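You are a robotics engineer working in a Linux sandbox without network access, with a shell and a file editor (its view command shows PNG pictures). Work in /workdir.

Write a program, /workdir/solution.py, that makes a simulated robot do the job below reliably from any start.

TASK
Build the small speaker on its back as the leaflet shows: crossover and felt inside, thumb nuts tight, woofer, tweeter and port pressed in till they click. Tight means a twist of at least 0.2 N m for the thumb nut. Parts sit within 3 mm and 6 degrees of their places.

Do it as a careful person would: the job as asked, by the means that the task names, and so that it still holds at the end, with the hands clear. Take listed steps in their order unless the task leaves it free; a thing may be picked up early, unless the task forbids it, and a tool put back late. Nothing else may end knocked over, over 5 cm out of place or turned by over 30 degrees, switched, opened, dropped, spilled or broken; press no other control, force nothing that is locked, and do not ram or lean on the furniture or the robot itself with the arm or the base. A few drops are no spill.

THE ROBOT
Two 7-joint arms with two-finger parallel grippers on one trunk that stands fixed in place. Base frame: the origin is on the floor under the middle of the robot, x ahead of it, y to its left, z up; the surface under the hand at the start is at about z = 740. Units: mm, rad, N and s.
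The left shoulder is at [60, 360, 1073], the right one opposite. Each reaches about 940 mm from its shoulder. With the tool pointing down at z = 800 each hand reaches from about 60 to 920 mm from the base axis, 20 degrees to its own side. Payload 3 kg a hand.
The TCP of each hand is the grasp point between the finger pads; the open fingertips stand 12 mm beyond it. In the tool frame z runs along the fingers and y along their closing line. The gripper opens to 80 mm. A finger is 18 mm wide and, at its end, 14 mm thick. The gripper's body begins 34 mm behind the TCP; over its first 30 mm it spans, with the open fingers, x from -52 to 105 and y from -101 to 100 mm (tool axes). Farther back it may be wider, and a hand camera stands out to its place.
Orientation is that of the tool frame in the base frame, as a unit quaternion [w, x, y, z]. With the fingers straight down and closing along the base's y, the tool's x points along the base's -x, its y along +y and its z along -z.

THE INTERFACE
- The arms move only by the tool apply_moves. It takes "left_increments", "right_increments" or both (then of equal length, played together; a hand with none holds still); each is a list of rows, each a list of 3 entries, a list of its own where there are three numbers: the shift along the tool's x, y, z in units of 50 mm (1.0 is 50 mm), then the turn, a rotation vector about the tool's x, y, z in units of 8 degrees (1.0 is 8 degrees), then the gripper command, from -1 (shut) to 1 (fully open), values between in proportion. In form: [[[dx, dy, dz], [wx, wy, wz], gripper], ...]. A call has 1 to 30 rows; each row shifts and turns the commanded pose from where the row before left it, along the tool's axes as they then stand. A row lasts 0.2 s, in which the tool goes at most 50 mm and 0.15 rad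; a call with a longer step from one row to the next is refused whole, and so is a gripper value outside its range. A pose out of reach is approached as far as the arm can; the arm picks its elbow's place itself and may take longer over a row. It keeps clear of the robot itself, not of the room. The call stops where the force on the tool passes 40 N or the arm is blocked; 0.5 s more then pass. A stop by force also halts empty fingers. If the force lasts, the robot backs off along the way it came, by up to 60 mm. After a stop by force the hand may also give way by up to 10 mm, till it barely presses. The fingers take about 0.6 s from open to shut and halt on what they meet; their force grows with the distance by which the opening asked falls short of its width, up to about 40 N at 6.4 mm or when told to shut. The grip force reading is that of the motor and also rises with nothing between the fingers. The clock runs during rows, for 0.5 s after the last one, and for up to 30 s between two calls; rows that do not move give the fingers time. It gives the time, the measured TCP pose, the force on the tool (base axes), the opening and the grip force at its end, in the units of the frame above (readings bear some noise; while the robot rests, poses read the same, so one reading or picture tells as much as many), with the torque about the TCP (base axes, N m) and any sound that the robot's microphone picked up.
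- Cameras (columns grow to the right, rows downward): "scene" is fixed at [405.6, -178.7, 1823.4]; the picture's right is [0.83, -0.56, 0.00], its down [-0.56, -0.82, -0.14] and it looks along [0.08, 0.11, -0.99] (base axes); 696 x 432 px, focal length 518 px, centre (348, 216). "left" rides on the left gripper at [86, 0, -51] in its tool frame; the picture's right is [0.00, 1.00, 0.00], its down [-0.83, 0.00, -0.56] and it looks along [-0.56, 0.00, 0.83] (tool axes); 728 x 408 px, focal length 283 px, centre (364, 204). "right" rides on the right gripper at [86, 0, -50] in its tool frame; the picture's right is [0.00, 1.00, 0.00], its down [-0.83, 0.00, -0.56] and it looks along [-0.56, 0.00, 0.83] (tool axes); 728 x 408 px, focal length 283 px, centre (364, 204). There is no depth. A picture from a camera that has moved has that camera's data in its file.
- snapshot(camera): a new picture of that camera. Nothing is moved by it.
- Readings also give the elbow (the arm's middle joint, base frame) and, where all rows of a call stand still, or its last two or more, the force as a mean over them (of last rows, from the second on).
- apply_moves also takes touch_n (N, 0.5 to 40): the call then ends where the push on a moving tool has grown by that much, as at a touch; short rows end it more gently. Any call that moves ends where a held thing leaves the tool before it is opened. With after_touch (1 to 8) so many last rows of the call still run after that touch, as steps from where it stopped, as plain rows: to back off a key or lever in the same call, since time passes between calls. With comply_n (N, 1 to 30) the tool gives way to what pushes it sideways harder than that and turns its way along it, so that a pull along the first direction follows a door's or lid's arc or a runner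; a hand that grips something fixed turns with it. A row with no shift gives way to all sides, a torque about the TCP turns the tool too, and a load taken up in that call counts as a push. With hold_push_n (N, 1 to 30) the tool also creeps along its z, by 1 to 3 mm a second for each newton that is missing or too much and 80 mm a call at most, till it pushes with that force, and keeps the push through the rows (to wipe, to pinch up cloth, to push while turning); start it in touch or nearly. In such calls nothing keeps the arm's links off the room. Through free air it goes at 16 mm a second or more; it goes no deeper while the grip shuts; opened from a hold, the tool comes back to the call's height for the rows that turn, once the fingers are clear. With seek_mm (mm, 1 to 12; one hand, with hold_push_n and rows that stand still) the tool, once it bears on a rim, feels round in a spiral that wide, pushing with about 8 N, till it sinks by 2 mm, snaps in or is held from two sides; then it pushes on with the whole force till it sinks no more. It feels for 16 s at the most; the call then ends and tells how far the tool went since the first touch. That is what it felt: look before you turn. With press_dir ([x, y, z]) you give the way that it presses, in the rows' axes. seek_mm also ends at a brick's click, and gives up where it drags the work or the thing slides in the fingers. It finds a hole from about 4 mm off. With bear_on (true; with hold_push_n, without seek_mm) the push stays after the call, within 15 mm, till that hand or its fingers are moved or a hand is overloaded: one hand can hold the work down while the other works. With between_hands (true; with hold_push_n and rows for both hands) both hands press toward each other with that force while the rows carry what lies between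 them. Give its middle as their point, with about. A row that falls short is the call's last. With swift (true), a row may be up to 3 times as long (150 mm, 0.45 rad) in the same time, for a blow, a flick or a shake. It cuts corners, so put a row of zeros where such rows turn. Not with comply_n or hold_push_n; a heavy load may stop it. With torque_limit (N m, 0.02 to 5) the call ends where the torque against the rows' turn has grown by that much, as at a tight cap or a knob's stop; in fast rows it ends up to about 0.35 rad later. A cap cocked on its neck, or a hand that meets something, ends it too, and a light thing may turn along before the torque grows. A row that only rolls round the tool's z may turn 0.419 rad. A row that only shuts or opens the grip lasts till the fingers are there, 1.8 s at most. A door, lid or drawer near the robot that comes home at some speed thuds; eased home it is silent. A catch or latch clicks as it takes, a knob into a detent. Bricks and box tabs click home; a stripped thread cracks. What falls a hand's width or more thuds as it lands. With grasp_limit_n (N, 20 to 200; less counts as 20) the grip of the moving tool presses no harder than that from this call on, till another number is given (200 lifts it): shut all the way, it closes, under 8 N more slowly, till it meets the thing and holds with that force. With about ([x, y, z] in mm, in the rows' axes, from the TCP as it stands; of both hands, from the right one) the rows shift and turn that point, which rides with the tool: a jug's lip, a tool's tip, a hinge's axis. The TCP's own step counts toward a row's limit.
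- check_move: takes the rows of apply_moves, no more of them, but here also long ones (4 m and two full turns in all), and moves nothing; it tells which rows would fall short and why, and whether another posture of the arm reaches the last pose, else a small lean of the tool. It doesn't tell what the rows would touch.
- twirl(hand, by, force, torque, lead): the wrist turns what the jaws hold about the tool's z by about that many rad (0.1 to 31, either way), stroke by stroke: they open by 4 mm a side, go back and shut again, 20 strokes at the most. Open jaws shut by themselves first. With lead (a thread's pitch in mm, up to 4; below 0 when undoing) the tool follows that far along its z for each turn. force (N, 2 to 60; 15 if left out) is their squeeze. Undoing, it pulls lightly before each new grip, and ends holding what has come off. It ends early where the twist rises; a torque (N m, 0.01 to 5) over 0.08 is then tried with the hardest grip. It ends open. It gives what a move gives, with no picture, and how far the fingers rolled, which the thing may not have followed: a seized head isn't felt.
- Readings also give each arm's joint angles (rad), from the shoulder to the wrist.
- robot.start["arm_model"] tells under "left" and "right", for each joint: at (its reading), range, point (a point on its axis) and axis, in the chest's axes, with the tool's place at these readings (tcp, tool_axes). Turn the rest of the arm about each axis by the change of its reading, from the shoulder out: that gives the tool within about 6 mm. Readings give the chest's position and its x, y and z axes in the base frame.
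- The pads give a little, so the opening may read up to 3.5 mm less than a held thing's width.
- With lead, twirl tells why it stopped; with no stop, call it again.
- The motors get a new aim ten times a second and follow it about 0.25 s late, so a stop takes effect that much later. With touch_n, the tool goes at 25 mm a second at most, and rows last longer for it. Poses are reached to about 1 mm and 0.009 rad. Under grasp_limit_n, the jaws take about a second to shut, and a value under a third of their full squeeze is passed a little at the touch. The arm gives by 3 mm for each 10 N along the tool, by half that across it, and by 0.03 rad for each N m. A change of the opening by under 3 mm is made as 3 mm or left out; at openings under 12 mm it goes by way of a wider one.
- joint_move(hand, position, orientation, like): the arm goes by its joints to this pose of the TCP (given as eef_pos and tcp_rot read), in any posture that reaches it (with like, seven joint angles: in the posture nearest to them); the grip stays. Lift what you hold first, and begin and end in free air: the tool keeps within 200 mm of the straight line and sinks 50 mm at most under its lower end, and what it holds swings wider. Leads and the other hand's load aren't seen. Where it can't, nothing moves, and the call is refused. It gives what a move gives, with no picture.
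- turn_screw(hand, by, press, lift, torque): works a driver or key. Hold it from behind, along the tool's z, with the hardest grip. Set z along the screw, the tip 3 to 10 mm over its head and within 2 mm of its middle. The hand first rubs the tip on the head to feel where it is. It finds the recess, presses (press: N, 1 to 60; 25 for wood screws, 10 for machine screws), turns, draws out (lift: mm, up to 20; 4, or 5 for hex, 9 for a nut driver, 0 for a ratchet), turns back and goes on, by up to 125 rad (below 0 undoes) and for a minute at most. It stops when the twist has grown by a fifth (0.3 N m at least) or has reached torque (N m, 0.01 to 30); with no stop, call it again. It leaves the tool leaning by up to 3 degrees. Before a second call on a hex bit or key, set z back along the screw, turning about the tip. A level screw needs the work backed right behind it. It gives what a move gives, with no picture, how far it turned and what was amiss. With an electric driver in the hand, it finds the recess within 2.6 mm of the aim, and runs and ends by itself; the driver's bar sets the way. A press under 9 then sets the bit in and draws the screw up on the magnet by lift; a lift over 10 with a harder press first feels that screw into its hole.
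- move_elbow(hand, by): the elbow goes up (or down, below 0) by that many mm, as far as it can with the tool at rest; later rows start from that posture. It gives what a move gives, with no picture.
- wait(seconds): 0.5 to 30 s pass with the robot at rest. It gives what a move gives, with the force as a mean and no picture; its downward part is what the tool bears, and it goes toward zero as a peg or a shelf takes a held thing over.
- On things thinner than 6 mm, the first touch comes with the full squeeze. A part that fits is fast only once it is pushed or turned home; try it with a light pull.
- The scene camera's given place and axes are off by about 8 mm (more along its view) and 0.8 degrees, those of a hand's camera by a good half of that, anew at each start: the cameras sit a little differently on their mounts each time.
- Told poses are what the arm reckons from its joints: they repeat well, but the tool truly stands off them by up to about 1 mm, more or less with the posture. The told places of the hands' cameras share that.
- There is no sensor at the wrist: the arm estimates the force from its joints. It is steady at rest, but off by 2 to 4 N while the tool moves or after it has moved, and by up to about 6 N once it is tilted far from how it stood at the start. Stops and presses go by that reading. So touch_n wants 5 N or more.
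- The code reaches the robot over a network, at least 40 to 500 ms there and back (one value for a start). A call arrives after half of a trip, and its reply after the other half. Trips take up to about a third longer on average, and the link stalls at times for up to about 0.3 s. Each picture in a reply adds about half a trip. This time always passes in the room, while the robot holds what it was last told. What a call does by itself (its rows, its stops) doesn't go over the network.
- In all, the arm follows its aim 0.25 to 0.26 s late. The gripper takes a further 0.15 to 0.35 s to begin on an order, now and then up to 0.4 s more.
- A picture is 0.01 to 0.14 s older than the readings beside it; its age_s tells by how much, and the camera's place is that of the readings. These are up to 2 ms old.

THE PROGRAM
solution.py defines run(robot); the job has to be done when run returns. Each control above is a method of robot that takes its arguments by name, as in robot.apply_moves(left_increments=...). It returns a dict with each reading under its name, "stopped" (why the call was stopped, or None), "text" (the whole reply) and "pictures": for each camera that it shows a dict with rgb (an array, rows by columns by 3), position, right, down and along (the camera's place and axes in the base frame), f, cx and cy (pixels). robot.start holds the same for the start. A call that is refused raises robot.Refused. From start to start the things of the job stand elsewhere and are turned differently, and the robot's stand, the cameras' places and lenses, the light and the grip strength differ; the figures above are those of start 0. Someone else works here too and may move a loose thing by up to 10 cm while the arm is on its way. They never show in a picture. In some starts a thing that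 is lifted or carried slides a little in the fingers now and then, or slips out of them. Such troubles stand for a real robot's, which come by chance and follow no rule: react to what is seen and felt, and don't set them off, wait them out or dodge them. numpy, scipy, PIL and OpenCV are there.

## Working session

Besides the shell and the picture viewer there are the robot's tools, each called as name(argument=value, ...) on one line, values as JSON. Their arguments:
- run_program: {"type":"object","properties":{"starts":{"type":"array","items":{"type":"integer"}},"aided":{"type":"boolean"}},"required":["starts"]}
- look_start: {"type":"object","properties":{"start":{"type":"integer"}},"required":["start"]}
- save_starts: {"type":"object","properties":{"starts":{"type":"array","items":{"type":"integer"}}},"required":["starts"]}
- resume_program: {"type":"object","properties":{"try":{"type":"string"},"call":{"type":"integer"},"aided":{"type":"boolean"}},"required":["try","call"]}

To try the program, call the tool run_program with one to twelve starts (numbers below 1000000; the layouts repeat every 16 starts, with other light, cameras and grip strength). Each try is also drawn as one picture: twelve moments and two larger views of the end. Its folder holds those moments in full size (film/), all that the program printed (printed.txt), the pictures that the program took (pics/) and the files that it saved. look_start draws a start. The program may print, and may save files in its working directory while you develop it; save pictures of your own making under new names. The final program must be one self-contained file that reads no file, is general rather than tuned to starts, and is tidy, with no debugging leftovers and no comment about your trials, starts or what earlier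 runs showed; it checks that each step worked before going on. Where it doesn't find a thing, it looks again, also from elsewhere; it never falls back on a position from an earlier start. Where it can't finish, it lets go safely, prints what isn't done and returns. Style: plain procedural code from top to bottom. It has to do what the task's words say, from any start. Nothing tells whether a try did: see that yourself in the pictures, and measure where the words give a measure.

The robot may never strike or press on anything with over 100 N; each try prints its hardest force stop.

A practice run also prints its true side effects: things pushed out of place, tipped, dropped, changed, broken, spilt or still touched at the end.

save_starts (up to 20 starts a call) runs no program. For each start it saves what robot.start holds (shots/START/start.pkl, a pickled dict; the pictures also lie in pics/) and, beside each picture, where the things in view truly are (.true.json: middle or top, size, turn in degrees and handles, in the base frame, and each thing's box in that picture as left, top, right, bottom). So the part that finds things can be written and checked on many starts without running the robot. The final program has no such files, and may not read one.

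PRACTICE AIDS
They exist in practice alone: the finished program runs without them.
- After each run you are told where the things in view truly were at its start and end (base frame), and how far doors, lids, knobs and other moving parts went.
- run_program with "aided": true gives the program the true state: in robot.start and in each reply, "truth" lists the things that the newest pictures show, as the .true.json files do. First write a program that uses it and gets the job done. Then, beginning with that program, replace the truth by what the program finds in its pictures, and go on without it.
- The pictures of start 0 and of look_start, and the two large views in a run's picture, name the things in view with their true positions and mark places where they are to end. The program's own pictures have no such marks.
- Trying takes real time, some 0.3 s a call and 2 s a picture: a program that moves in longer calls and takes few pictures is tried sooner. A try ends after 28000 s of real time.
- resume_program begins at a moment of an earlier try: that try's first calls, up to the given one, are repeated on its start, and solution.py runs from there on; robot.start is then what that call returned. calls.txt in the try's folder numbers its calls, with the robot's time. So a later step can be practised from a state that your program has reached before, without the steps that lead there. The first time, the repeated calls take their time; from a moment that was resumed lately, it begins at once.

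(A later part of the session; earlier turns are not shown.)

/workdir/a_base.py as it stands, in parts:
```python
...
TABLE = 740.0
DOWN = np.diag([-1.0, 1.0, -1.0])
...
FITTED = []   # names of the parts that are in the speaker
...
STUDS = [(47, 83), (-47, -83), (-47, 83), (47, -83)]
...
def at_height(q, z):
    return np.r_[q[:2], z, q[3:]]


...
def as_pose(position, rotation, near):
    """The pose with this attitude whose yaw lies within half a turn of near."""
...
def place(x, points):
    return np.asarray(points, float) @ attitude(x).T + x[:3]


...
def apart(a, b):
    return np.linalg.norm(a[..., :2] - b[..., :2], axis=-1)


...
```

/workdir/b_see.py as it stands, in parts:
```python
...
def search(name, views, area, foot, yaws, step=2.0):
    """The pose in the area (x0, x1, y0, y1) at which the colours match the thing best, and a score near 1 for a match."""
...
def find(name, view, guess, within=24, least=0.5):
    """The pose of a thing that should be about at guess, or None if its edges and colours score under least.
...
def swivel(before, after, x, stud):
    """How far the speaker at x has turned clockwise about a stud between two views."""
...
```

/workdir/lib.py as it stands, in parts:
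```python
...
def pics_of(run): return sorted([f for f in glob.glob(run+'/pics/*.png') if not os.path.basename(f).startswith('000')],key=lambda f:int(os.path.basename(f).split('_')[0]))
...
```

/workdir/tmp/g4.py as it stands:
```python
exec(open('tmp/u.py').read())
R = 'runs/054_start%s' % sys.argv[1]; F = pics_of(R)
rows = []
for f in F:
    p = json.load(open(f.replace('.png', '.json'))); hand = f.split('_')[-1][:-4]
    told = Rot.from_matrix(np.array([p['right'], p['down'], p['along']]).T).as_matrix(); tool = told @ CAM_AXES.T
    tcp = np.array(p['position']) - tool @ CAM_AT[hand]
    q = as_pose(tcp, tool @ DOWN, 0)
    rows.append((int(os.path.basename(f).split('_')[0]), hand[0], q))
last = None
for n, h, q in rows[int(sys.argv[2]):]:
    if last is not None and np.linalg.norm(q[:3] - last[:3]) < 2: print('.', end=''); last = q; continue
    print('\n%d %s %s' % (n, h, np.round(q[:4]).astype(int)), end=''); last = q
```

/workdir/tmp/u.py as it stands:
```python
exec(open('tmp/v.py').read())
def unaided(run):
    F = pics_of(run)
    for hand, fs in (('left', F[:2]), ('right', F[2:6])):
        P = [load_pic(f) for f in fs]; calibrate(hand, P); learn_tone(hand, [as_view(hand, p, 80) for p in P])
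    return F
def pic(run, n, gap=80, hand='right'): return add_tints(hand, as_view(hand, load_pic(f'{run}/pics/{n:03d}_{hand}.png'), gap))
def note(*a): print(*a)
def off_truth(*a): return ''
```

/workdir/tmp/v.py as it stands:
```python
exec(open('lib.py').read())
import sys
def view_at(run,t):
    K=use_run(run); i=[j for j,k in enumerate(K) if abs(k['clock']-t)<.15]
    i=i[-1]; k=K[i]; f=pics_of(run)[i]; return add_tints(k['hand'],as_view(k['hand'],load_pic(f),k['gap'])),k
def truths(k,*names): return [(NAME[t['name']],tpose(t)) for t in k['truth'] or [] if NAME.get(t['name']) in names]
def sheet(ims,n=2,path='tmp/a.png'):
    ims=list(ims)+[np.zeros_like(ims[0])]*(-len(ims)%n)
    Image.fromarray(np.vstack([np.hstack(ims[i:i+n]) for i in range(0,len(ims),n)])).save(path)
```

View /workdir/tmp/a.png

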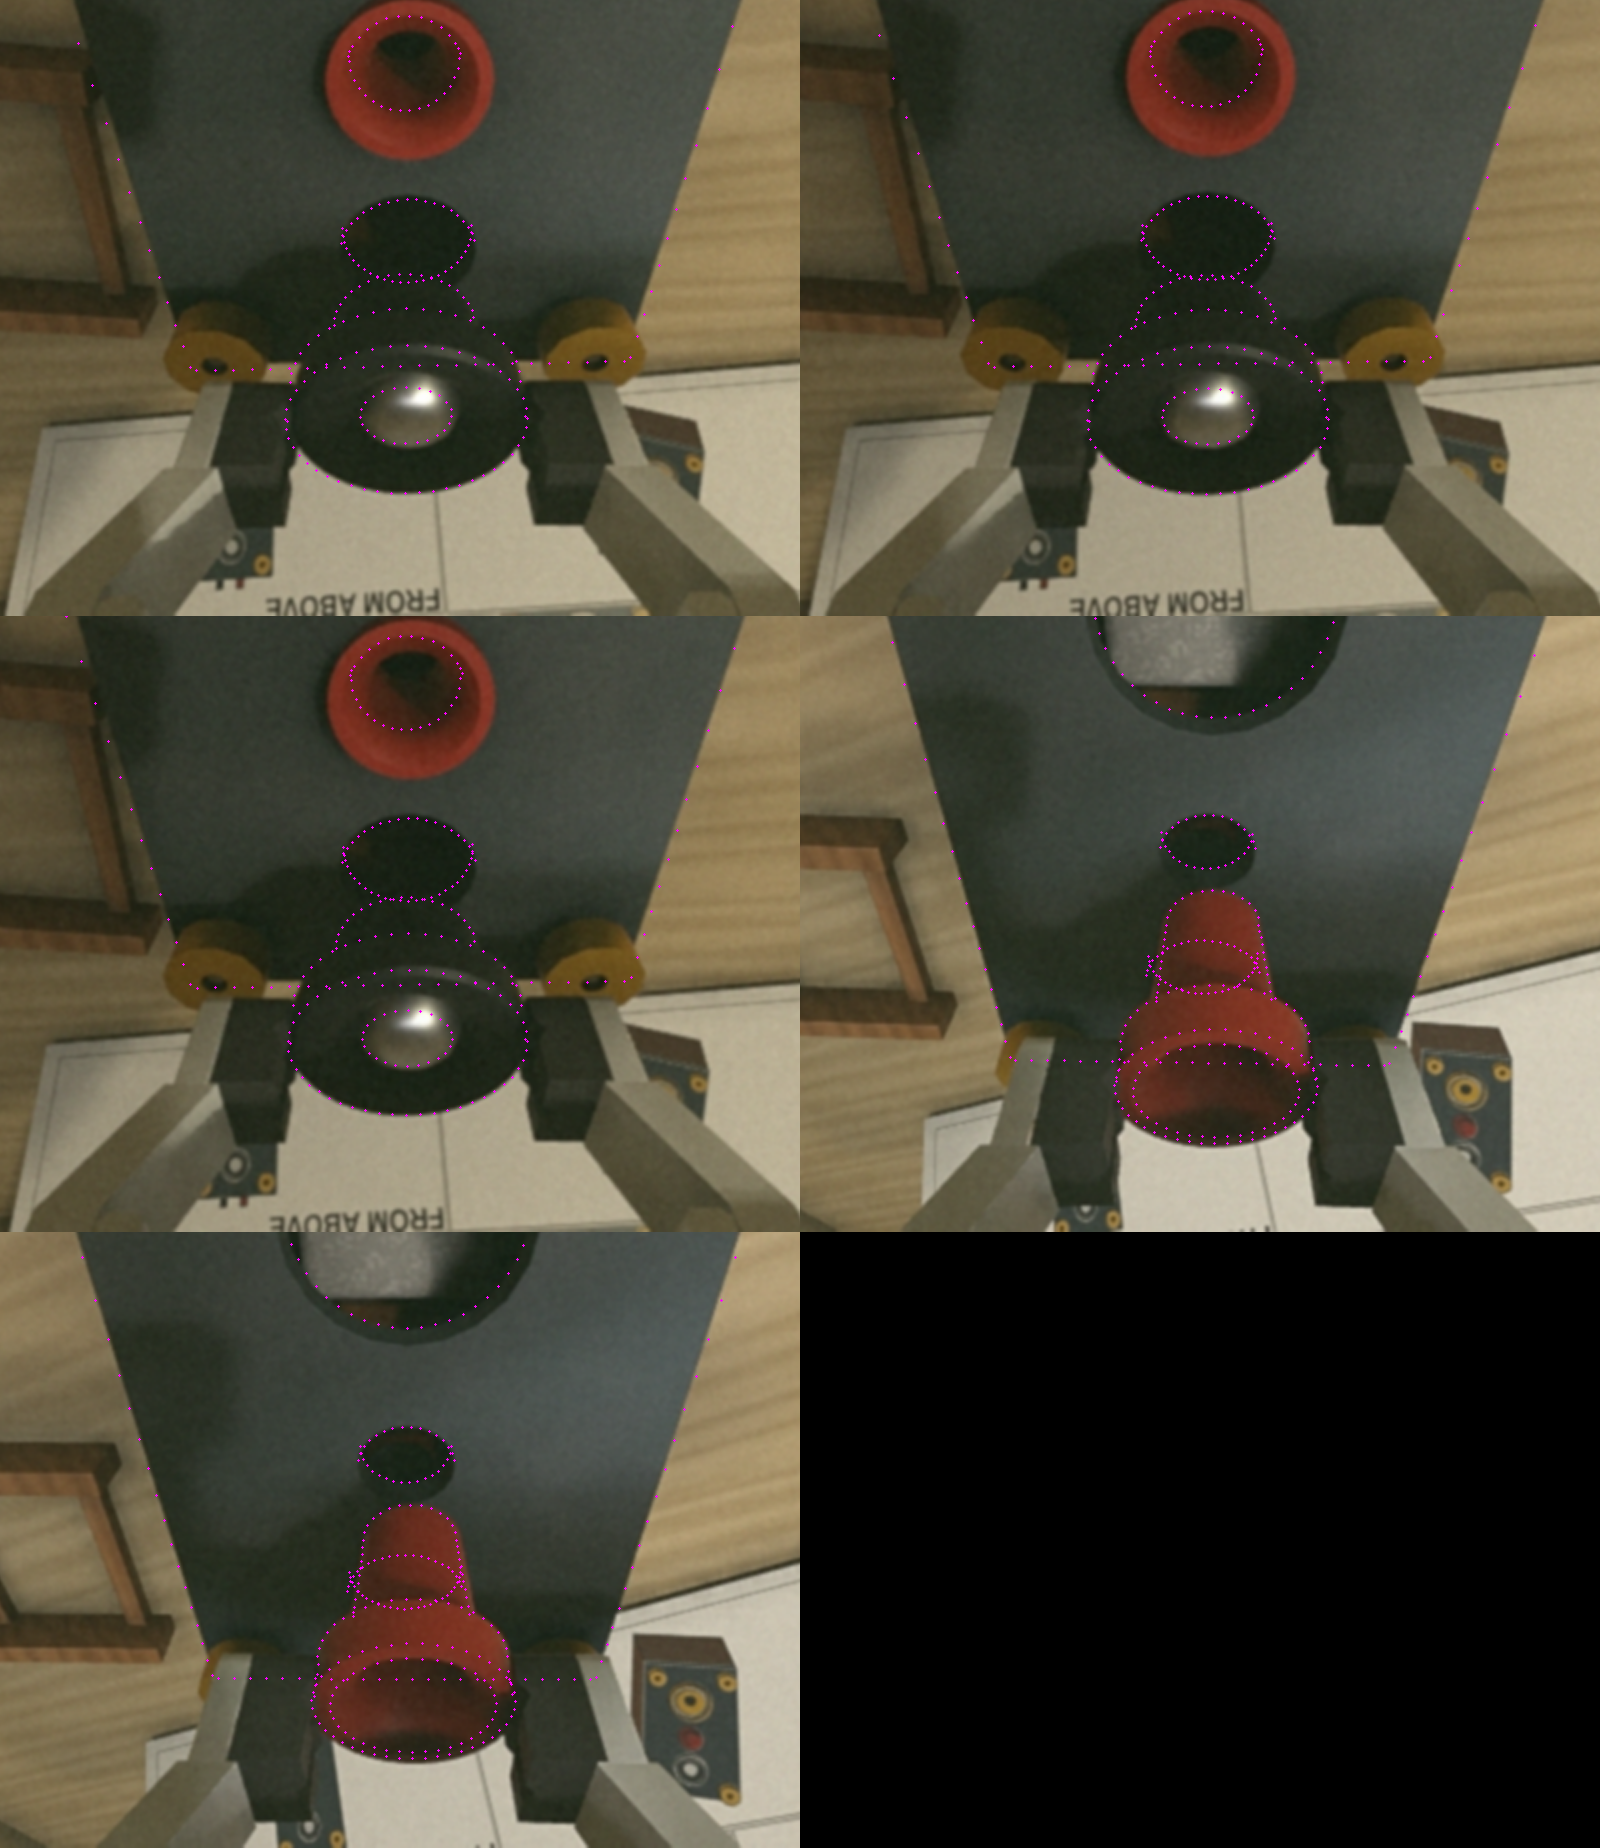

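```bash
cd /workdir && grep -l "did not go into" runs/*/printed.txt | while read f; do echo $f $(grep -h "did not go into" $f | cut -d: -f1); done; echo; for f in runs/03[0-9]_*/log.txt runs/04*/log.txt runs/05*/log.txt; do awk -v f=$f '/STEP/{s=$3" "$4" "$5} /  seek/{print f, s, prev; print "      ", $0} {if ($0 ~ /set in/) prev=$0}' $f; done 2>/dev/null | cut -c1-220 | tail -70
```

```text
runs/022_start46/printed.txt thumb nut 1 thumb nut 1 thumb nut 1 thumb nut 1 thumb nut 1
runs/024_start46/printed.txt woofer
runs/032_start50/printed.txt tweeter
runs/032_start71/printed.txt tweeter tweeter
runs/038_start127/printed.txt crossover port
runs/039_start305/printed.txt tweeter
runs/039_start308/printed.txt tweeter
runs/041_start156/printed.txt crossover
runs/054_start340/printed.txt port
runs/054_start344/printed.txt port
runs/054_start348/printed.txt port
runs/054_start352/printed.txt tweeter tweeter

runs/032_start50/log.txt tweeter   1369.0 set in 841.2 15.599999999999909 [-1.0, -0.8, -0.4]
       1382.6   seek [692.9 -95.7 850.6  -4.6   0.6   0.1] 9.399999999999977 stopped in row 3 (right hand): it sank and bears again, or is held from two sides; the commanded pose is now the measured one
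runs/032_start52/log.txt crossover    113.2 set in 785.8 9.400000000000091 [-0.4, 0.1, -1.2]
        116.3   seek [679.  -82.6 785.7   6.3   0.3   0.1] -0.09999999999990905 stopped in row 3 (right hand): it sank and bears again, or is held from two sides; the commanded pose is now the measured one
runs/032_start53/log.txt thumb nut 2  431.5 set in 847.5 6.100000000000023 [-2.4, -0.2, -0.9]
        435.3   seek [593.5 -62.  847.9  99.9   0.2   0. ] 0.39999999999997726 stopped in row 3 (right hand): it sank and bears again, or is held from two sides; the commanded pose is now the measured one
runs/032_start53/log.txt thumb nut 3  794.1 set in 847.5 6.2999999999999545 [-1.4, 1.6, -0.9]
        798.5   seek [756.9 -88.8 847.8  99.8  -0.    0.2] 0.2999999999999545 stopped in row 3 (right hand): it sank and bears again, or is held from two sides; the commanded pose is now the measured one
runs/032_start56/log.txt thumb nut 2  422.1 set in 847.2 5.099999999999909 [0.0, -2.2, 2.2]
        425.3   seek [621.8 -94.1 846.6  99.8  -0.1   1.5] -0.6000000000000227 stopped in row 3 (right hand): it sank and bears again, or is held from two sides; the commanded pose is now the measured one
runs/032_start58/log.txt thumb nut 3  772.9 set in 846.2 6.0 [1.2, -1.6, -0.9]
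        775.4   seek [704.  -62.8 846.4 100.2  -0.1  -0.2] 0.1999999999999318 stopped in row 3 (right hand): it sank and bears again, or is held from two sides; the commanded pose is now the measured one
runs/032_start71/log.txt thumb nut 3  874.4 set in 847.8 5.5 [-0.6, 1.2, -0.3]
        882.0   seek [744.8  -1.8 847.2 100.1  -0.   -0.4] -0.599999999999909 stopped in row 3 (right hand): it sank and bears again, or is held from two sides; the commanded pose is now the measured one
runs/032_start71/log.txt tweeter   1691.9 set in 840.6 4.7999999999999545 [-1.5, 1.1, 0.8]
       1696.5   seek [719.9 -52.2 845.7   0.3   0.7   0.2] 5.100000000000023 stopped in row 3 (right hand): it sank and bears again, or is held from two sides; the commanded pose is now the measured one
runs/032_start71/log.txt tweeter   1809.3 set in 840.1 6.199999999999932 [-1.5, 3.1, 1.4]
       1815.2   seek [718.8 -56.8 846.2   0.2   0.7   0.5] 6.100000000000023 stopped in row 3 (right hand): it sank and bears again, or is held from two sides; the commanded pose is now the measured one
runs/034_start42/log.txt crossover    463.3 set in 785.4 10.800000000000068 [-0.7, -1.0, -1.4]
        467.4   seek [ 665.3 -106.9  786.7   91.1   -0.3   -0. ] 1.3000000000000682 stopped in row 3 (right hand): it sank and bears again, or is held from two sides; the commanded pose is now the measured one
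runs/035_start50/log.txt tweeter   2111.0 set in 840.8 15.700000000000045 [-1.1, 0.6, 0.0]
       2126.6   seek [ 697.4 -103.6  848.7   -1.6    0.2   -0.2] 7.900000000000091 None
runs/035_start54/log.txt baffle    277.1 set in 824.4 21.399999999999977 [0.5, 0.4, -2.3]
        281.0   seek [ 682.9 -115.7  824.4   86.     0.2   -0. ] 0.0 stopped in row 3 (right hand): it sank and bears again, or is held from two sides; the commanded pose is now the measured one
runs/036_start113/log.txt baffle    215.0 set in 824.2 20.399999999999977 [-0.9, 1.0, -2.2]
        233.6   seek [ 734.4 -217.4  821.4  -91.8   -0.    -0. ] -2.800000000000068 stopped in row 3 (right hand): the force on the tool passed its limit at 40 N (the readings are from after the stop); the commanded pose
runs/036_start113/log.txt thumb nut 2  492.6 set in 847.4 6.0 [-1.0, 0.5, 0.7]
        497.1   seek [ 646.3 -157.2  847.3  100.1    0.2    0. ] -0.10000000000002274 stopped in row 3 (right hand): it sank and bears again, or is held from two sides; the commanded pose is now the measured one
runs/036_start113/log.txt thumb nut 3  717.3 set in 846.8 6.100000000000023 [-0.1, -0.4, 1.2]
        720.4   seek [ 810.2 -176.   847.4  100.1   -0.     0.2] 0.6000000000000227 stopped in row 3 (right hand): it sank and bears again, or is held from two sides; the commanded pose is now the measured one
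runs/036_start115/log.txt thumb nut 4  781.6 set in 847.8 5.600000000000023 [-0.2, -0.6, 1.4]
        787.5   seek [ 776.3 -144.5  847.5  100.2   -0.1    0.1] -0.2999999999999545 stopped in row 3 (right hand): it sank and bears again, or is held from two sides; the commanded pose is now the measured one
runs/036_start116/log.txt baffle    266.1 set in 825.0 20.600000000000023 [0.3, -0.8, 0.3]
        269.8   seek [646.6 -84.7 824.9  95.1   0.2   0.3] -0.10000000000002274 stopped in row 3 (right hand): it sank and bears again, or is held from two sides; the commanded pose is now the measured one
runs/036_start119/log.txt baffle    321.6 set in 824.4 20.700000000000045 [0.7, -1.7, -0.6]
        340.2   seek [676.4 -55.9 822.   99.8   0.1   0.1] -2.3999999999999773 None
runs/036_start125/log.txt thumb nut 3  719.6 set in 847.4 6.100000000000023 [0.0, -0.8, 0.6]
        724.0   seek [690.8 -64.9 847.6 100.1  -0.   -0. ] 0.20000000000004547 stopped in row 3 (right hand): it sank and bears again, or is held from two sides; the commanded pose is now the measured one
runs/037_start120/log.txt thumb nut 2  408.6 set in 847.4 6.100000000000023 [0.3, -0.5, 0.1]
        412.3   seek [ 614.2 -107.1  847.5   99.9   -0.    -0. ] 0.10000000000002274 stopped in row 3 (right hand): it sank and bears again, or is held from two sides; the commanded pose is now the measured one
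runs/037_start120/log.txt thumb nut 3  779.6 set in 847.3 8.300000000000068 [-0.1, 0.5, 0.5]
        785.5   seek [ 779.3 -118.1  849.4  100.1    0.2    0. ] 2.1000000000000227 stopped in row 3 (right hand): it sank and bears again, or is held from two sides; the commanded pose is now the measured one
runs/037_start123/log.txt tweeter   1706.8 set in 840.7 16.0 [-0.4, -0.3, 1.2]
       1715.3   seek [ 726.2 -100.6  842.4    6.1   -0.9   -0.4] 1.6999999999999318 stopped in row 3 (right hand): it sank and bears again, or is held from two sides; the commanded pose is now the measured one
runs/037_start124/log.txt thumb nut 3  558.0 set in 846.9 5.100000000000023 [1.5, -0.2, -0.2]
        560.7   seek [755.6 -77.7 846.   98.4  -0.2   0.1] -0.8999999999999773 stopped in row 3 (right hand): it sank and bears again, or is held from two sides; the commanded pose is now the measured one
runs/037_start124/log.txt thumb nut 4  735.8 set in 847.5 4.7000000000000455 [2.2, 1.7, 0.7]
        739.3   seek [ 571.2 -134.2  845.9   99.5   -0.2    0.3] -1.6000000000000227 stopped in row 3 (right hand): it sank and bears again, or is held from two sides; the commanded pose is now the measured one
runs/038_start124/log.txt thumb nut 1  356.9 set in 848.6 4.7999999999999545 [2.2, -0.7, 0.6]
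        360.3   seek [ 744.8 -174.7  847.4   99.9   -0.2   -0. ] -1.2000000000000455 stopped in row 3 (right hand): it sank and bears again, or is held from two sides; the commanded pose is now the measured one
runs/038_start127/log.txt crossover    115.6 set in 786.9 5.100000000000023 [1.0, 1.0, 1.5]
        127.6   seek [ 749.  -142.2  790.6   84.3    0.1   -0.1] 3.7000000000000455 None
runs/038_start127/log.txt baffle    382.6 set in 824.6 21.5 [-0.4, -0.6, 0.6]
        388.5   seek [ 707.  -142.7  824.1   83.8   -0.4    0.8] -0.5 stopped in row 3 (right hand): it sank and bears again, or is held from two sides; the commanded pose is now the measured one
runs/038_start127/log.txt port   1292.9 set in 841.4 28.100000000000023 [-0.9, -1.7, 3.3]
       1310.3   seek [ 703.5 -138.5  859.1  -15.9   -0.5    0.1] 17.700000000000045 None
runs/038_start128/log.txt baffle    390.7 set in 825.0 3.3999999999999773 [-0.4, 1.1, 0.2]
        407.9   seek [624.7 -87.9 826.7  87.4   0.7   0.1] 1.7000000000000455 None
runs/038_start128/log.txt thumb nut 1  446.1 set in 848.0 5.600000000000023 [-1.1, 1.0, -1.8]
        451.4   seek [ 692.8 -139.   848.3  100.4    0.6   -0.8] 0.2999999999999545 stopped in row 3 (right hand): it sank and bears again, or is held from two sides; the commanded pose is now the measured one
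runs/038_start128/log.txt thumb nut 3  778.3 set in 848.1 5.2999999999999545 [-1.4, 2.0, -0.1]
        781.5   seek [707.  -48.5 847.5 100.    0.1  -0.1] -0.6000000000000227 stopped in row 3 (right hand): it sank and bears again, or is held from two sides; the commanded pose is now the measured one
runs/038_start129/log.txt baffle    285.6 set in 823.9 20.300000000000068 [0.0, -0.9, 0.1]
        304.2   seek [ 729.7 -214.3  821.6  -91.9    0.2   -0. ] -2.2999999999999545 None
runs/038_start130/log.txt thumb nut 2  405.6 set in 847.0 6.399999999999977 [-0.3, 0.4, 0.8]
        409.8   seek [560.5 -44.1 847.4 100.   -0.1   0.1] 0.39999999999997726 stopped in row 3 (right hand): it sank and bears again, or is held from two sides; the commanded pose is now the measured one
runs/038_start134/log.txt baffle    331.2 set in 825.1 20.0 [-1.2, 0.0, -0.7]
        334.8   seek [ 683.5 -115.3  823.9   84.9    0.2   -0.2] -1.2000000000000455 stopped in row 3 (right hand): it sank and bears again, or is held from two sides; the commanded pose is now the measured one
runs/038_start134/log.txt thumb nut 3  693.7 set in 847.9 5.800000000000068 [0.3, -0.4, 0.4]
        706.9   seek [ 595.9 -157.7  847.4   99.2    0.3   -0.1] -0.5 None
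```

```bash
cd /workdir && awk '$1>1275 && $1<1325' runs/038_start127/log.txt | cut -c1-260; awk '$1>1285 && $1<1316' runs/038_start127/trace.txt | cut -c1-520; echo; awk '$1>1355 && $1<1390' runs/032_start50/log.txt | cut -c1-260;  awk '$1>1365 && $1<1384' runs/032_start50/trace.txt | cut -c1-620; echo; awk '$1>2100 && $1<2135' runs/035_start50/log.txt | cut -c1-260;  awk '$1>2108 && $1<2135' runs/035_start50/trace.txt | cut -c1-620
```

```text
1277.2 picked port right [672.3  49.5 782.   35.   -0.   -0. ] err [-0.2 -0.6  0.7 -0.1 -0.2  0.2] width 29.3 [-0.8, -1.1, 3.2]
1277.2    pic 149 right [671.9  48.9 782.4  35.   -0.   -0. ]
1277.2 in hand port [672.   48.6 740.6   0.    0.    0. ] moved [-0.4 -0.3  0.   0.   0.   0. ] match 0.72 sunk 0.33 err [-1.  -0.4  0.6  0. ] tilt 1
1284.2 hover right [ 709.1 -139.9  841.4  -13.3   -0.    -0. ] 2 err [-0.2  1.  -0.7  0.2 -0.2  0.1] elbow [297.2, -286.0, 1284.8]
1285.4    pic 150 right [ 709.5 -139.6  894.2  -13.3   -0.    -0. ]
1285.4 in hand port [ 709.1 -139.6  852.2  -48.3    0.     0. ] moved [-0.3  0.1  0.   0.   0.   0. ] match 0.66 sunk 0.29 err [-0.9  0.4  0.2  0. ] tilt 1
1285.4 find baffle [ 699.2 -137.5  818.   255.6] from guess [ 2.5 -0.4  0.  -1.2] score 0.47 match 0.90 err [ 0.2  0.5  0.5 -0.4] tilt 0
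1292.9 set in 841.4 28.100000000000023 [-0.9, -1.7, 3.3]
1310.3    SLID port tube [-4.1  0.4 -2.6  5.8 17. ] tilt 18.0 at [ 703.5 -138.5  859.1  -15.9   -0.5    0.1]
1310.3   seek [ 703.5 -138.5  859.1  -15.9   -0.5    0.1] 17.700000000000045 None
1310.3 TROUBLE port the part did not go into its place
1317.5 hover right [670.7  50.4 782.4  35.   -0.   -0. ] 1 err [ 0.9  0.2  1.  -0.4  0.6  0.1] elbow [306.1, -227.0, 1242.0]
1324.1 put down port [670.7  50.4 782.4  35.   -0.   -0. ] z 782.4 [-0.1, -1.5, 0.8]
1285.4 right 2 {'touch_n': 9} [ 709.5 -139.6  894.2  -13.1   -0.1    0.1] F [-0.8, 0.1, -0.3] T [0.12, -0.27, 0.2] w 29.3 33.8 elb [299.0, -284.9, 1283.0] [0.29, 0.616, 0.042, 1.648, -0.03, 0.88, 0.572] None []
1288.2 right 1 {} [ 711.8 -140.7  894.3  -14.4   -0.2    0. ] F [-0.7, 0.8, -1.2] T [-0.04, -0.29, 0.0] w 29.3 33.7 elb [300.0, -284.9, 1282.0] [0.291, 0.623, 0.038, 1.637, -0.026, 0.885, 0.59] None []
1290.5 right 12 {'touch_n': 6} [ 712.1 -140.4  869.5  -14.4   -0.1    0. ] F [-1.0, -0.3, 2.3] T [0.0, -0.25, 0.12] w 29.3 33.6 elb [308.1, -281.9, 1271.2] [0.293, 0.663, 0.037, 1.639, -0.028, 0.843, 0.592] stopped in row 7 (right hand): the force on the tool changed by as much as was asked; the commanded pose now lies on the row's line, as far along as the tool got ["stopped in row 7 (right hand): the force on the tool changed by as much as was asked; the commanded pose now lies on the row's line, as far along as 
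1291.4 right 1 {} [ 712.3 -140.7  873.6  -14.4   -0.1    0. ] F [-0.1, -0.5, 0.1] T [0.05, -0.15, 0.12] w 29.3 34.3 elb [306.0, -282.9, 1272.9] [0.293, 0.656, 0.037, 1.639, -0.026, 0.85, 0.592] None []
1292.9 right 8 {'touch_n': 6} [ 712.5 -140.4  869.5  -14.4   -0.1    0. ] F [-0.9, -1.7, 3.3] T [0.35, -0.17, 0.17] w 29.3 34.1 elb [307.9, -282.0, 1271.0] [0.293, 0.663, 0.037, 1.637, -0.028, 0.843, 0.592] stopped in row 3 (right hand): the force on the tool changed by as much as was asked; the commanded pose now lies on the row's line, as far along as the tool got ["stopped in row 3 (right hand): the force on the tool changed by as much as was asked; the commanded pose now lies on the row's line, as far along as 
1310.3 right 3 {'hold_push_n': 8, 'seek_mm': 4} [ 703.5 -138.5  859.1  -15.9   -0.5    0.1] F [-2.9, -0.8, 0.6] T [0.23, 0.11, 0.08] w 29.6 34.0 elb [305.8, -280.1, 1272.0] [0.304, 0.661, 0.031, 1.67, -0.023, 0.819, 0.621] None ['the right tool went since the first touch: [-9.1, 2.0, -10.4]']
1311.7 right 3 {} [ 703.5 -138.5  859.1  -15.9   -0.5    0.1] F [-2.5, -1.0, 0.4] T [0.23, 0.1, 0.11] w 29.6 34.3 elb [306.9, -280.2, 1272.2] [0.304, 0.661, 0.031, 1.67, -0.023, 0.817, 0.62] None []
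1313.1 right 3 {} [ 704.4 -138.8  902.3  -15.9   -0.1    0. ] F [-0.7, 0.2, -0.9] T [0.1, -0.12, -0.06] w 29.6 33.7 elb [292.9, -284.2, 1289.9] [0.304, 0.59, 0.031, 1.669, -0.021, 0.885, 0.62] None []

1359.2 hover right [700.2 -95.7 841.2  -6.3  -0.   -0. ] 2 err [ 0.3 -0.2 -0.1  0.4 -0.1  0.1] elbow [298.0, -274.2, 1279.8]
1361.0    pic 139 right [700.5 -95.7 881.9  -6.3  -0.   -0. ]
1361.0 in hand tweeter [700.4 -96.5 852.2 -41.3   0.    0. ] moved [-0.1 -0.3  0.   0.   0.   0. ] match 0.38 sunk 0.18 err [-2.6 -0.5  0.2 -0. ] tilt 0
1361.0 find baffle [640.3 -90.4 818.  263.6] from guess [-1.9 -0.5  0.  -0.1] score 0.43 match 0.43 err [ 0.3  1.6  0.5 -1.4] tilt 0
1369.0    SLID tweeter [-0.   0.5  0.3 -0.4  3. ] tilt 3.0 at [698.6 -96.3 856.8  -6.5  -0.1   0. ]
1369.0 set in 841.2 15.599999999999909 [-1.0, -0.8, -0.4]
1382.6    SLID tweeter [-3.5 -0.4 -1.1  1.  20. ] tilt 23.0 at [692.9 -95.7 850.6  -4.6   0.6   0.1]
1382.6   seek [692.9 -95.7 850.6  -4.6   0.6   0.1] 9.399999999999977 stopped in row 3 (right hand): it sank and bears again, or is held from two sides; the commanded pose is now the measured one
1382.6 TROUBLE tweeter the part did not go into its place
1389.1 hover right [654.7  95.9 770.2  35.   -0.   -0. ] 1 err [ 0.5 -0.8  0.3  0.   0.1 -0.1] elbow [304.9, -206.9, 1225.9]
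1366.3 right 9 {'touch_n': 6} [698.7 -96.5 857.3  -6.5  -0.1   0. ] F [-0.7, -1.1, 1.8] T [-0.07, 0.09, 0.14] w 40.5 30.0 elb [309.0, -269.9, 1263.9] [0.323, 0.693, 0.08, 1.625, -0.07, 0.829, 0.545] stopped in row 7 (right hand): the force on the tool changed by as much as was asked; the commanded pose now lies on the row's line, as far along as the tool got ["stopped in row 7 (right hand): the force on the tool changed by as much as was asked; the commanded pose now lies on the row's line, as far along as the tool got"]
1367.5 right 1 {} [698.7 -96.5 861.1  -6.5  -0.1   0. ] F [0.4, -0.3, -0.2] T [-0.06, 0.16, 0.07] w 40.5 30.2 elb [308.2, -270.0, 1264.9] [0.323, 0.686, 0.082, 1.625, -0.07, 0.836, 0.545] None []
1369.0 right 5 {'touch_n': 6} [698.6 -96.3 856.8  -6.5  -0.1   0. ] F [-1.0, -0.8, -0.4] T [0.06, 0.04, 0.1] w 40.5 29.8 elb [309.0, -270.1, 1263.9] [0.323, 0.693, 0.08, 1.625, -0.07, 0.827, 0.545] stopped in row 3 (right hand): the force on the tool changed by as much as was asked; the commanded pose now lies on the row's line, as far along as the tool got ["stopped in row 3 (right hand): the force on the tool changed by as much as was asked; the commanded pose now lies on the row's line, as far along as the tool got"]
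1382.6 right 3 {'hold_push_n': 8, 'seek_mm': 4} [692.9 -95.7 850.6  -4.6   0.6   0.1] F [-1.0, 0.6, 1.6] T [0.08, 0.14, 0.06] w 40.3 30.0 elb [308.0, -270.0, 1266.0] [0.323, 0.684, 0.084, 1.662, -0.077, 0.787, 0.522] stopped in row 3 (right hand): it sank and bears again, or is held from two sides; the commanded pose is now the measured one ['the right tool went since the first touch: [-6.2, 0.4, -6.1]', 'stopped in row 3 (right hand): it sank and bears again, or is held from two sides; the commanded pose is now the measured one']

2101.5 hover right [702.  -97.3 840.8  -2.2  -0.   -0. ] 2 err [-0.2  0.3 -0.4  0.2 -0.1  0. ] elbow [283.8, -241.1, 1278.0]
2103.3    pic 208 right [702.3 -97.4 882.2  -2.2  -0.   -0. ]
2103.3 in hand tweeter [700.8 -97.5 852.5 -42.2   0.    0. ] moved [-0.6 -0.2  0.   0.   0.   0. ] match 0.49 sunk 0.20 err [-2.2  0.5  0.5 -0. ] tilt 0
2103.3 find baffle [643.2 -93.2 818.  266.7] from guess [-0.2  1.9  0.  -1.1] score 0.47 match 0.36 err [ 0.2  1.8  0.5 -1.3] tilt 0
2111.0 set in 840.8 15.700000000000045 [-1.1, 0.6, 0.0]
2126.6    MOVED crossover board [689. -96. 770.] -> [ 693. -101.  770.] yaw -91.0 -92.0 tilt 0 hands [ 430.2  380.1 1050.3] [ 697.4 -103.6  848.7]
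2126.6    SLID tweeter [-3.2  0.4 -1.1 -2.4 25. ] tilt 25.0 at [ 697.4 -103.6  848.7   -1.6    0.2   -0.2]
2126.6    MOVED port tube [655. -95. 817.] -> [ 657. -101.  817.] yaw 88.0 87.0 tilt 0 hands [ 430.2  380.1 1050.3] [ 697.4 -103.6  848.7]
2126.6   seek [ 697.4 -103.6  848.7   -1.6    0.2   -0.2] 7.900000000000091 None
2129.2 press 22 [ 697.4 -103.6  848.6   -1.7    0.2   -0. ] [-6.4, -1.5, 22.3] ['stops so far: 2, the hardest at 40 N']
2131.7 press 30 [ 697.5 -103.5  848.6   -1.7    0.2   -0. ] [-9.6, -2.8, 29.6] ['stops so far: 2, the hardest at 40 N']
2134.4 press 30 [ 697.6 -103.4  848.6   -1.7    0.5   -0. ] [-9.3, -2.3, 29.4] ['stops so far: 2, the hardest at 40 N']
2134.4 TROUBLE tweeter the tweeter did not click
2108.3 right 10 {'touch_n': 6} [702.6 -95.9 856.7  -3.3  -0.   -0. ] F [-0.4, 0.2, -0.3] T [-0.11, 0.0, 0.1] w 40.7 30.2 elb [296.9, -234.0, 1258.9] [0.546, 0.712, -0.185, 1.602, 0.162, 0.841, 0.354] stopped in row 8 (right hand): the force on the tool changed by as much as was asked; the commanded pose now lies on the row's line, as far along as the tool got ['stops so far: 2, the hardest at 40 N', "stopped in row 8 (right hand): the force on the tool changed by as much as was asked; the commanded pose now lies on the row's line, as far along as the tool got"]
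2109.5 right 1 {} [702.3 -96.4 860.7  -3.3  -0.   -0.1] F [0.1, -0.6, -0.1] T [-0.03, 0.14, 0.03] w 40.7 29.6 elb [295.1, -233.9, 1260.9] [0.548, 0.703, -0.187, 1.606, 0.161, 0.846, 0.354] None ['stops so far: 2, the hardest at 40 N']
2111.0 right 5 {'touch_n': 6} [702.3 -96.3 856.5  -3.3  -0.   -0. ] F [-1.1, 0.6, 0.0] T [-0.14, 0.02, 0.07] w 40.7 30.3 elb [297.1, -234.0, 1259.0] [0.546, 0.712, -0.185, 1.604, 0.161, 0.841, 0.354] stopped in row 3 (right hand): the force on the tool changed by as much as was asked; the commanded pose now lies on the row's line, as far along as the tool got ['stops so far: 2, the hardest at 40 N', "stopped in row 3 (right hand): the force on the tool changed by as much as was asked; the commanded pose now lies on the row's line, as far along as the tool got"]
2126.6 right 3 {'hold_push_n': 8, 'seek_mm': 4} [ 697.4 -103.6  848.7   -1.6    0.2   -0.2] F [1.6, 1.8, 5.8] T [-0.03, 0.06, 0.08] w 40.9 29.8 elb [296.0, -237.0, 1262.0] [0.532, 0.702, -0.173, 1.644, 0.15, 0.806, 0.323] None ['the right tool went since the first touch: [-5.5, -7.7, -7.6]', 'stops so far: 2, the hardest at 40 N']
2129.2 right 8 {'hold_push_n': 22} [ 697.4 -103.6  848.6   -1.7    0.2   -0. ] F [-6.4, -1.5, 22.3] T [-0.13, 0.05, 0.02] w 40.9 30.1 elb [297.0, -236.9, 1262.1] [0.531, 0.703, -0.171, 1.646, 0.152, 0.803, 0.323] None ['stops so far: 2, the hardest at 40 N']
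2131.7 right 8 {'hold_push_n': 30} [ 697.5 -103.5  848.6   -1.7    0.2   -0. ] F [-9.6, -2.8, 29.6] T [-0.17, 0.12, -0.03] w 40.9 29.7 elb [297.0, -237.1, 1261.0] [0.531, 0.703, -0.171, 1.644, 0.152, 0.803, 0.325] None ['stops so far: 2, the hardest at 40 N']
2134.4 right 8 {'hold_push_n': 30} [ 697.6 -103.4  848.6   -1.7    0.5   -0. ] F [-9.3, -2.3, 29.4] T [-0.18, 0.09, -0.04] w 40.9 30.4 elb [297.0, -237.1, 1261.0] [0.531, 0.703, -0.171, 1.644, 0.152, 0.803, 0.325] None ['stops so far: 2, the hardest at 40 N']
```

```bash
cd /workdir && python tmp/g4.py 341 20 | awk 'NF' | sed -n 1,60p
```

```text
108 r [ 507 -178  755   45]
112 r [ 746 -166  867  100]
120 r [ 746 -168  885  100]
176 r [ 747 -170  843  -35].........................
238 r [ 378 -236  785   20]
243 r [ 377 -235  754   20]
247 r [599 -46 867 100]
254 r [603 -42 885 100]
325 r [603 -43 843  10]...................
375 l [558   1 787 -42]
392 r [460 -40 785  40]
396 r [459 -41 754  40]
401 r [761 -93 866 100]
408 r [761 -93 885 100]
461 r [762 -96 842 -35]...............................
535 l [ 400  130 1040    0]
537 l [ 720  130 1040    0]
542 r [ 471 -330 1040    0]
545 r [ 450  -60 1040    0]
547 r [ 720  -60 1039    0]
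550 r [ 720 -320 1040    0]
552 r [668 -75 960 -36]
556 r [783 -96 885 100]
561 r [ 783 -100  843  100]..
572 l [ 779   -2  792 -138]
588 r [505  50 785  45]
593 r [507  50 755  45]
597 r [597 -53 867 100]
608 r [597 -51 886 100]
676 r [592 -44 842  10]..................
721 r [ 448 -153  811   30]
725 r [ 448 -156  782   30]
729 r [690 -85 894 -49]
739 r [593 119 815  60]
743 r [595 119 783  60]
747 r [656 -42 895 -48]
760 l [806  95 796 -19]
774 r [535  80 800  65]
778 r [536  79 770  65]
783 r [ 723 -118  883  -48]
```

```bash
cd /workdir && cat > tmp/g6.py <<'EOF'
exec(open('tmp/u.py').read())
R = 'runs/054_start341'; unaided(R)
FITTED[:] = ['crossover', 'felt', 'baffle', 'nut']
ns = [int(os.path.basename(f).split('_')[0]) for f in pics_of(R)]
ns = [n for n in ns if 461 <= n < 535]
v = pic(R, 408, 36); x, sc = search('baffle', [v], (660, 720, -110, -50), 818, np.arange(240, 290, 3), 3); x = find('baffle', v, x); print(x)
x = at_height(x, TABLE)
stud = min(STUDS, key=lambda s: apart(place(x, (*s, 0)), np.array([762, -96]))); print(stud)
vs = [pic(R, n, 23) for n in ns]
for n, a, b in zip(ns[1:], vs, vs[1:]):
    print(n, as_pose(b['tcp'], b['tool'] @ DOWN, 0)[:4], swivel(a, b, x, stud))
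sheet([np.clip(v['image'], 0, 255).astype(np.uint8) for v in vs[-14::2][:6] ], 2)
EOF
python tmp/g6.py; sed -n 455,530p runs/054_start341/calls.txt | tr '\n' ';' | cut -c1-2200
```

```text
find baffle [ 668.74 -113.02  818.    252.54] from guess [-0.26 -3.02  0.    0.54] score 0.75 match 0.76 err 
[ 668.74 -113.02  818.    252.54    0.      0.  ]
(-47, 83)
463 [761.59 -95.52 842.14 -40.08] 0.0
465 [761.45 -95.37 841.78 -44.89] 0.5
467 [761.41 -95.29 841.88 -49.96] 0.0
469 [761.08 -95.08 841.98 -54.94] 0.0
471 [761.04 -94.48 841.86 -59.62] 0.5
473 [760.68 -94.74 842.   -64.77] 0.0
475 [760.31 -95.06 841.91 -69.78] 0.0
477 [760.27 -94.97 842.04 -74.59] 0.0
479 [760.23 -94.76 841.94 -79.91] 0.5
484 [760.73 -95.03 842.35 100.29] -3.0
486 [760.38 -94.92 842.42  95.35] 0.5
488 [759.67 -95.14 842.41  90.23] 0.0
490 [760.06 -94.85 842.54  85.29] 1.0
492 [760.46 -94.49 842.32  80.19] 0.5
494 [759.89 -94.61 842.48  75.42] 0.5
496 [759.72 -94.23 842.34  70.41] 0.5
498 [760.87 -94.32 842.39  65.3 ] 1.0
500 [761.29 -94.34 842.32  60.43] 0.5
502 [761.36 -95.35 842.47  55.49] 0.0
504 [760.87 -94.44 842.26  50.32] 1.0
506 [760.97 -94.25 842.37  45.3 ] 0.5
508 [761.1  -94.06 842.15  40.41] 0.0
510 [760.42 -94.67 842.39  34.94] 0.0
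512 [760.17 -94.52 842.15  30.35] 0.0
515 [760.64 -94.41 842.23  25.26] 0.5
517 [761.65 -94.99 842.36  20.55] 0.0
519 [760.99 -94.74 842.21  15.46] 0.5
521 [760.52 -94.78 842.19  10.36] 0.5
523 [760.99 -95.27 842.44   5.65] 0.0
525 [759.95 -93.83 842.32  -0.13] 0.0
527 [760.01 -93.05 842.41  -4.82] -0.5
455 744.7 s snapshot;456 745.8 s apply_moves;457 746.0 s snapshot;458 747.2 s apply_moves;459 747.4 s snapshot;460 748.5 s apply_moves;461 748.7 s snapshot;462 749.7 s apply_moves;463 749.9 s snapshot;464 751.0 s apply_moves;465 751.2 s snapshot;466 752.3 s apply_moves;467 752.5 s snapshot;468 753.5 s apply_moves;469 753.7 s snapshot;470 754.8 s apply_moves;471 755.0 s snapshot;472 756.1 s apply_moves;473 756.2 s snapshot;474 757.4 s apply_moves;475 757.6 s snapshot;476 758.8 s apply_moves;477 759.0 s snapshot;478 760.1 s apply_moves;479 760.3 s snapshot;480 761.9 s apply_moves;481 763.2 s apply_moves;482 766.3 s apply_moves;483 767.8 s joint_move;484 769.2 s apply_moves;485 771.3 s apply_moves;486 772.6 s joint_move;487 772.7 s snapshot;488 775.1 s apply_moves;489 775.3 s snapshot;490 778.4 s apply_moves;491 779.5 s joint_move;492 780.9 s apply_moves;493 782.2 s apply_moves;494 782.5 s snapshot;495 785.4 s apply_moves;496 787.5 s joint_move;497 787.7 s snapshot;498 789.9 s apply_moves;499 790.0 s snapshot;500 792.2 s apply_moves;501 792.4 s snapshot;502 799.9 s apply_moves;503 800.1 s snapshot;504 806.6 s apply_moves;505 808.0 s joint_move;506 809.3 s apply_moves;507 809.5 s snapshot;508 811.4 s apply_moves;509 813.9 s apply_moves;510 815.4 s apply_moves;511 816.8 s apply_moves;512 817.0 s snapshot;513 818.0 s apply_moves;514 818.1 s snapshot;515 819.2 s apply_moves;516 819.4 s snapshot;517 820.7 s apply_moves;518 822.0 s apply_moves;519 827.7 s apply_moves;520 833.6 s apply_moves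;521 839.5 s apply_moves;522 839.7 s snapshot;523 840.8 s apply_moves;524 842.9 s apply_moves;525 844.7 s apply_moves;526 847.1 s apply_moves;527 853.5 s apply_moves;528 854.8 s joint_move;529 861.5 s apply_moves;530 862.7 s apply_moves;
```

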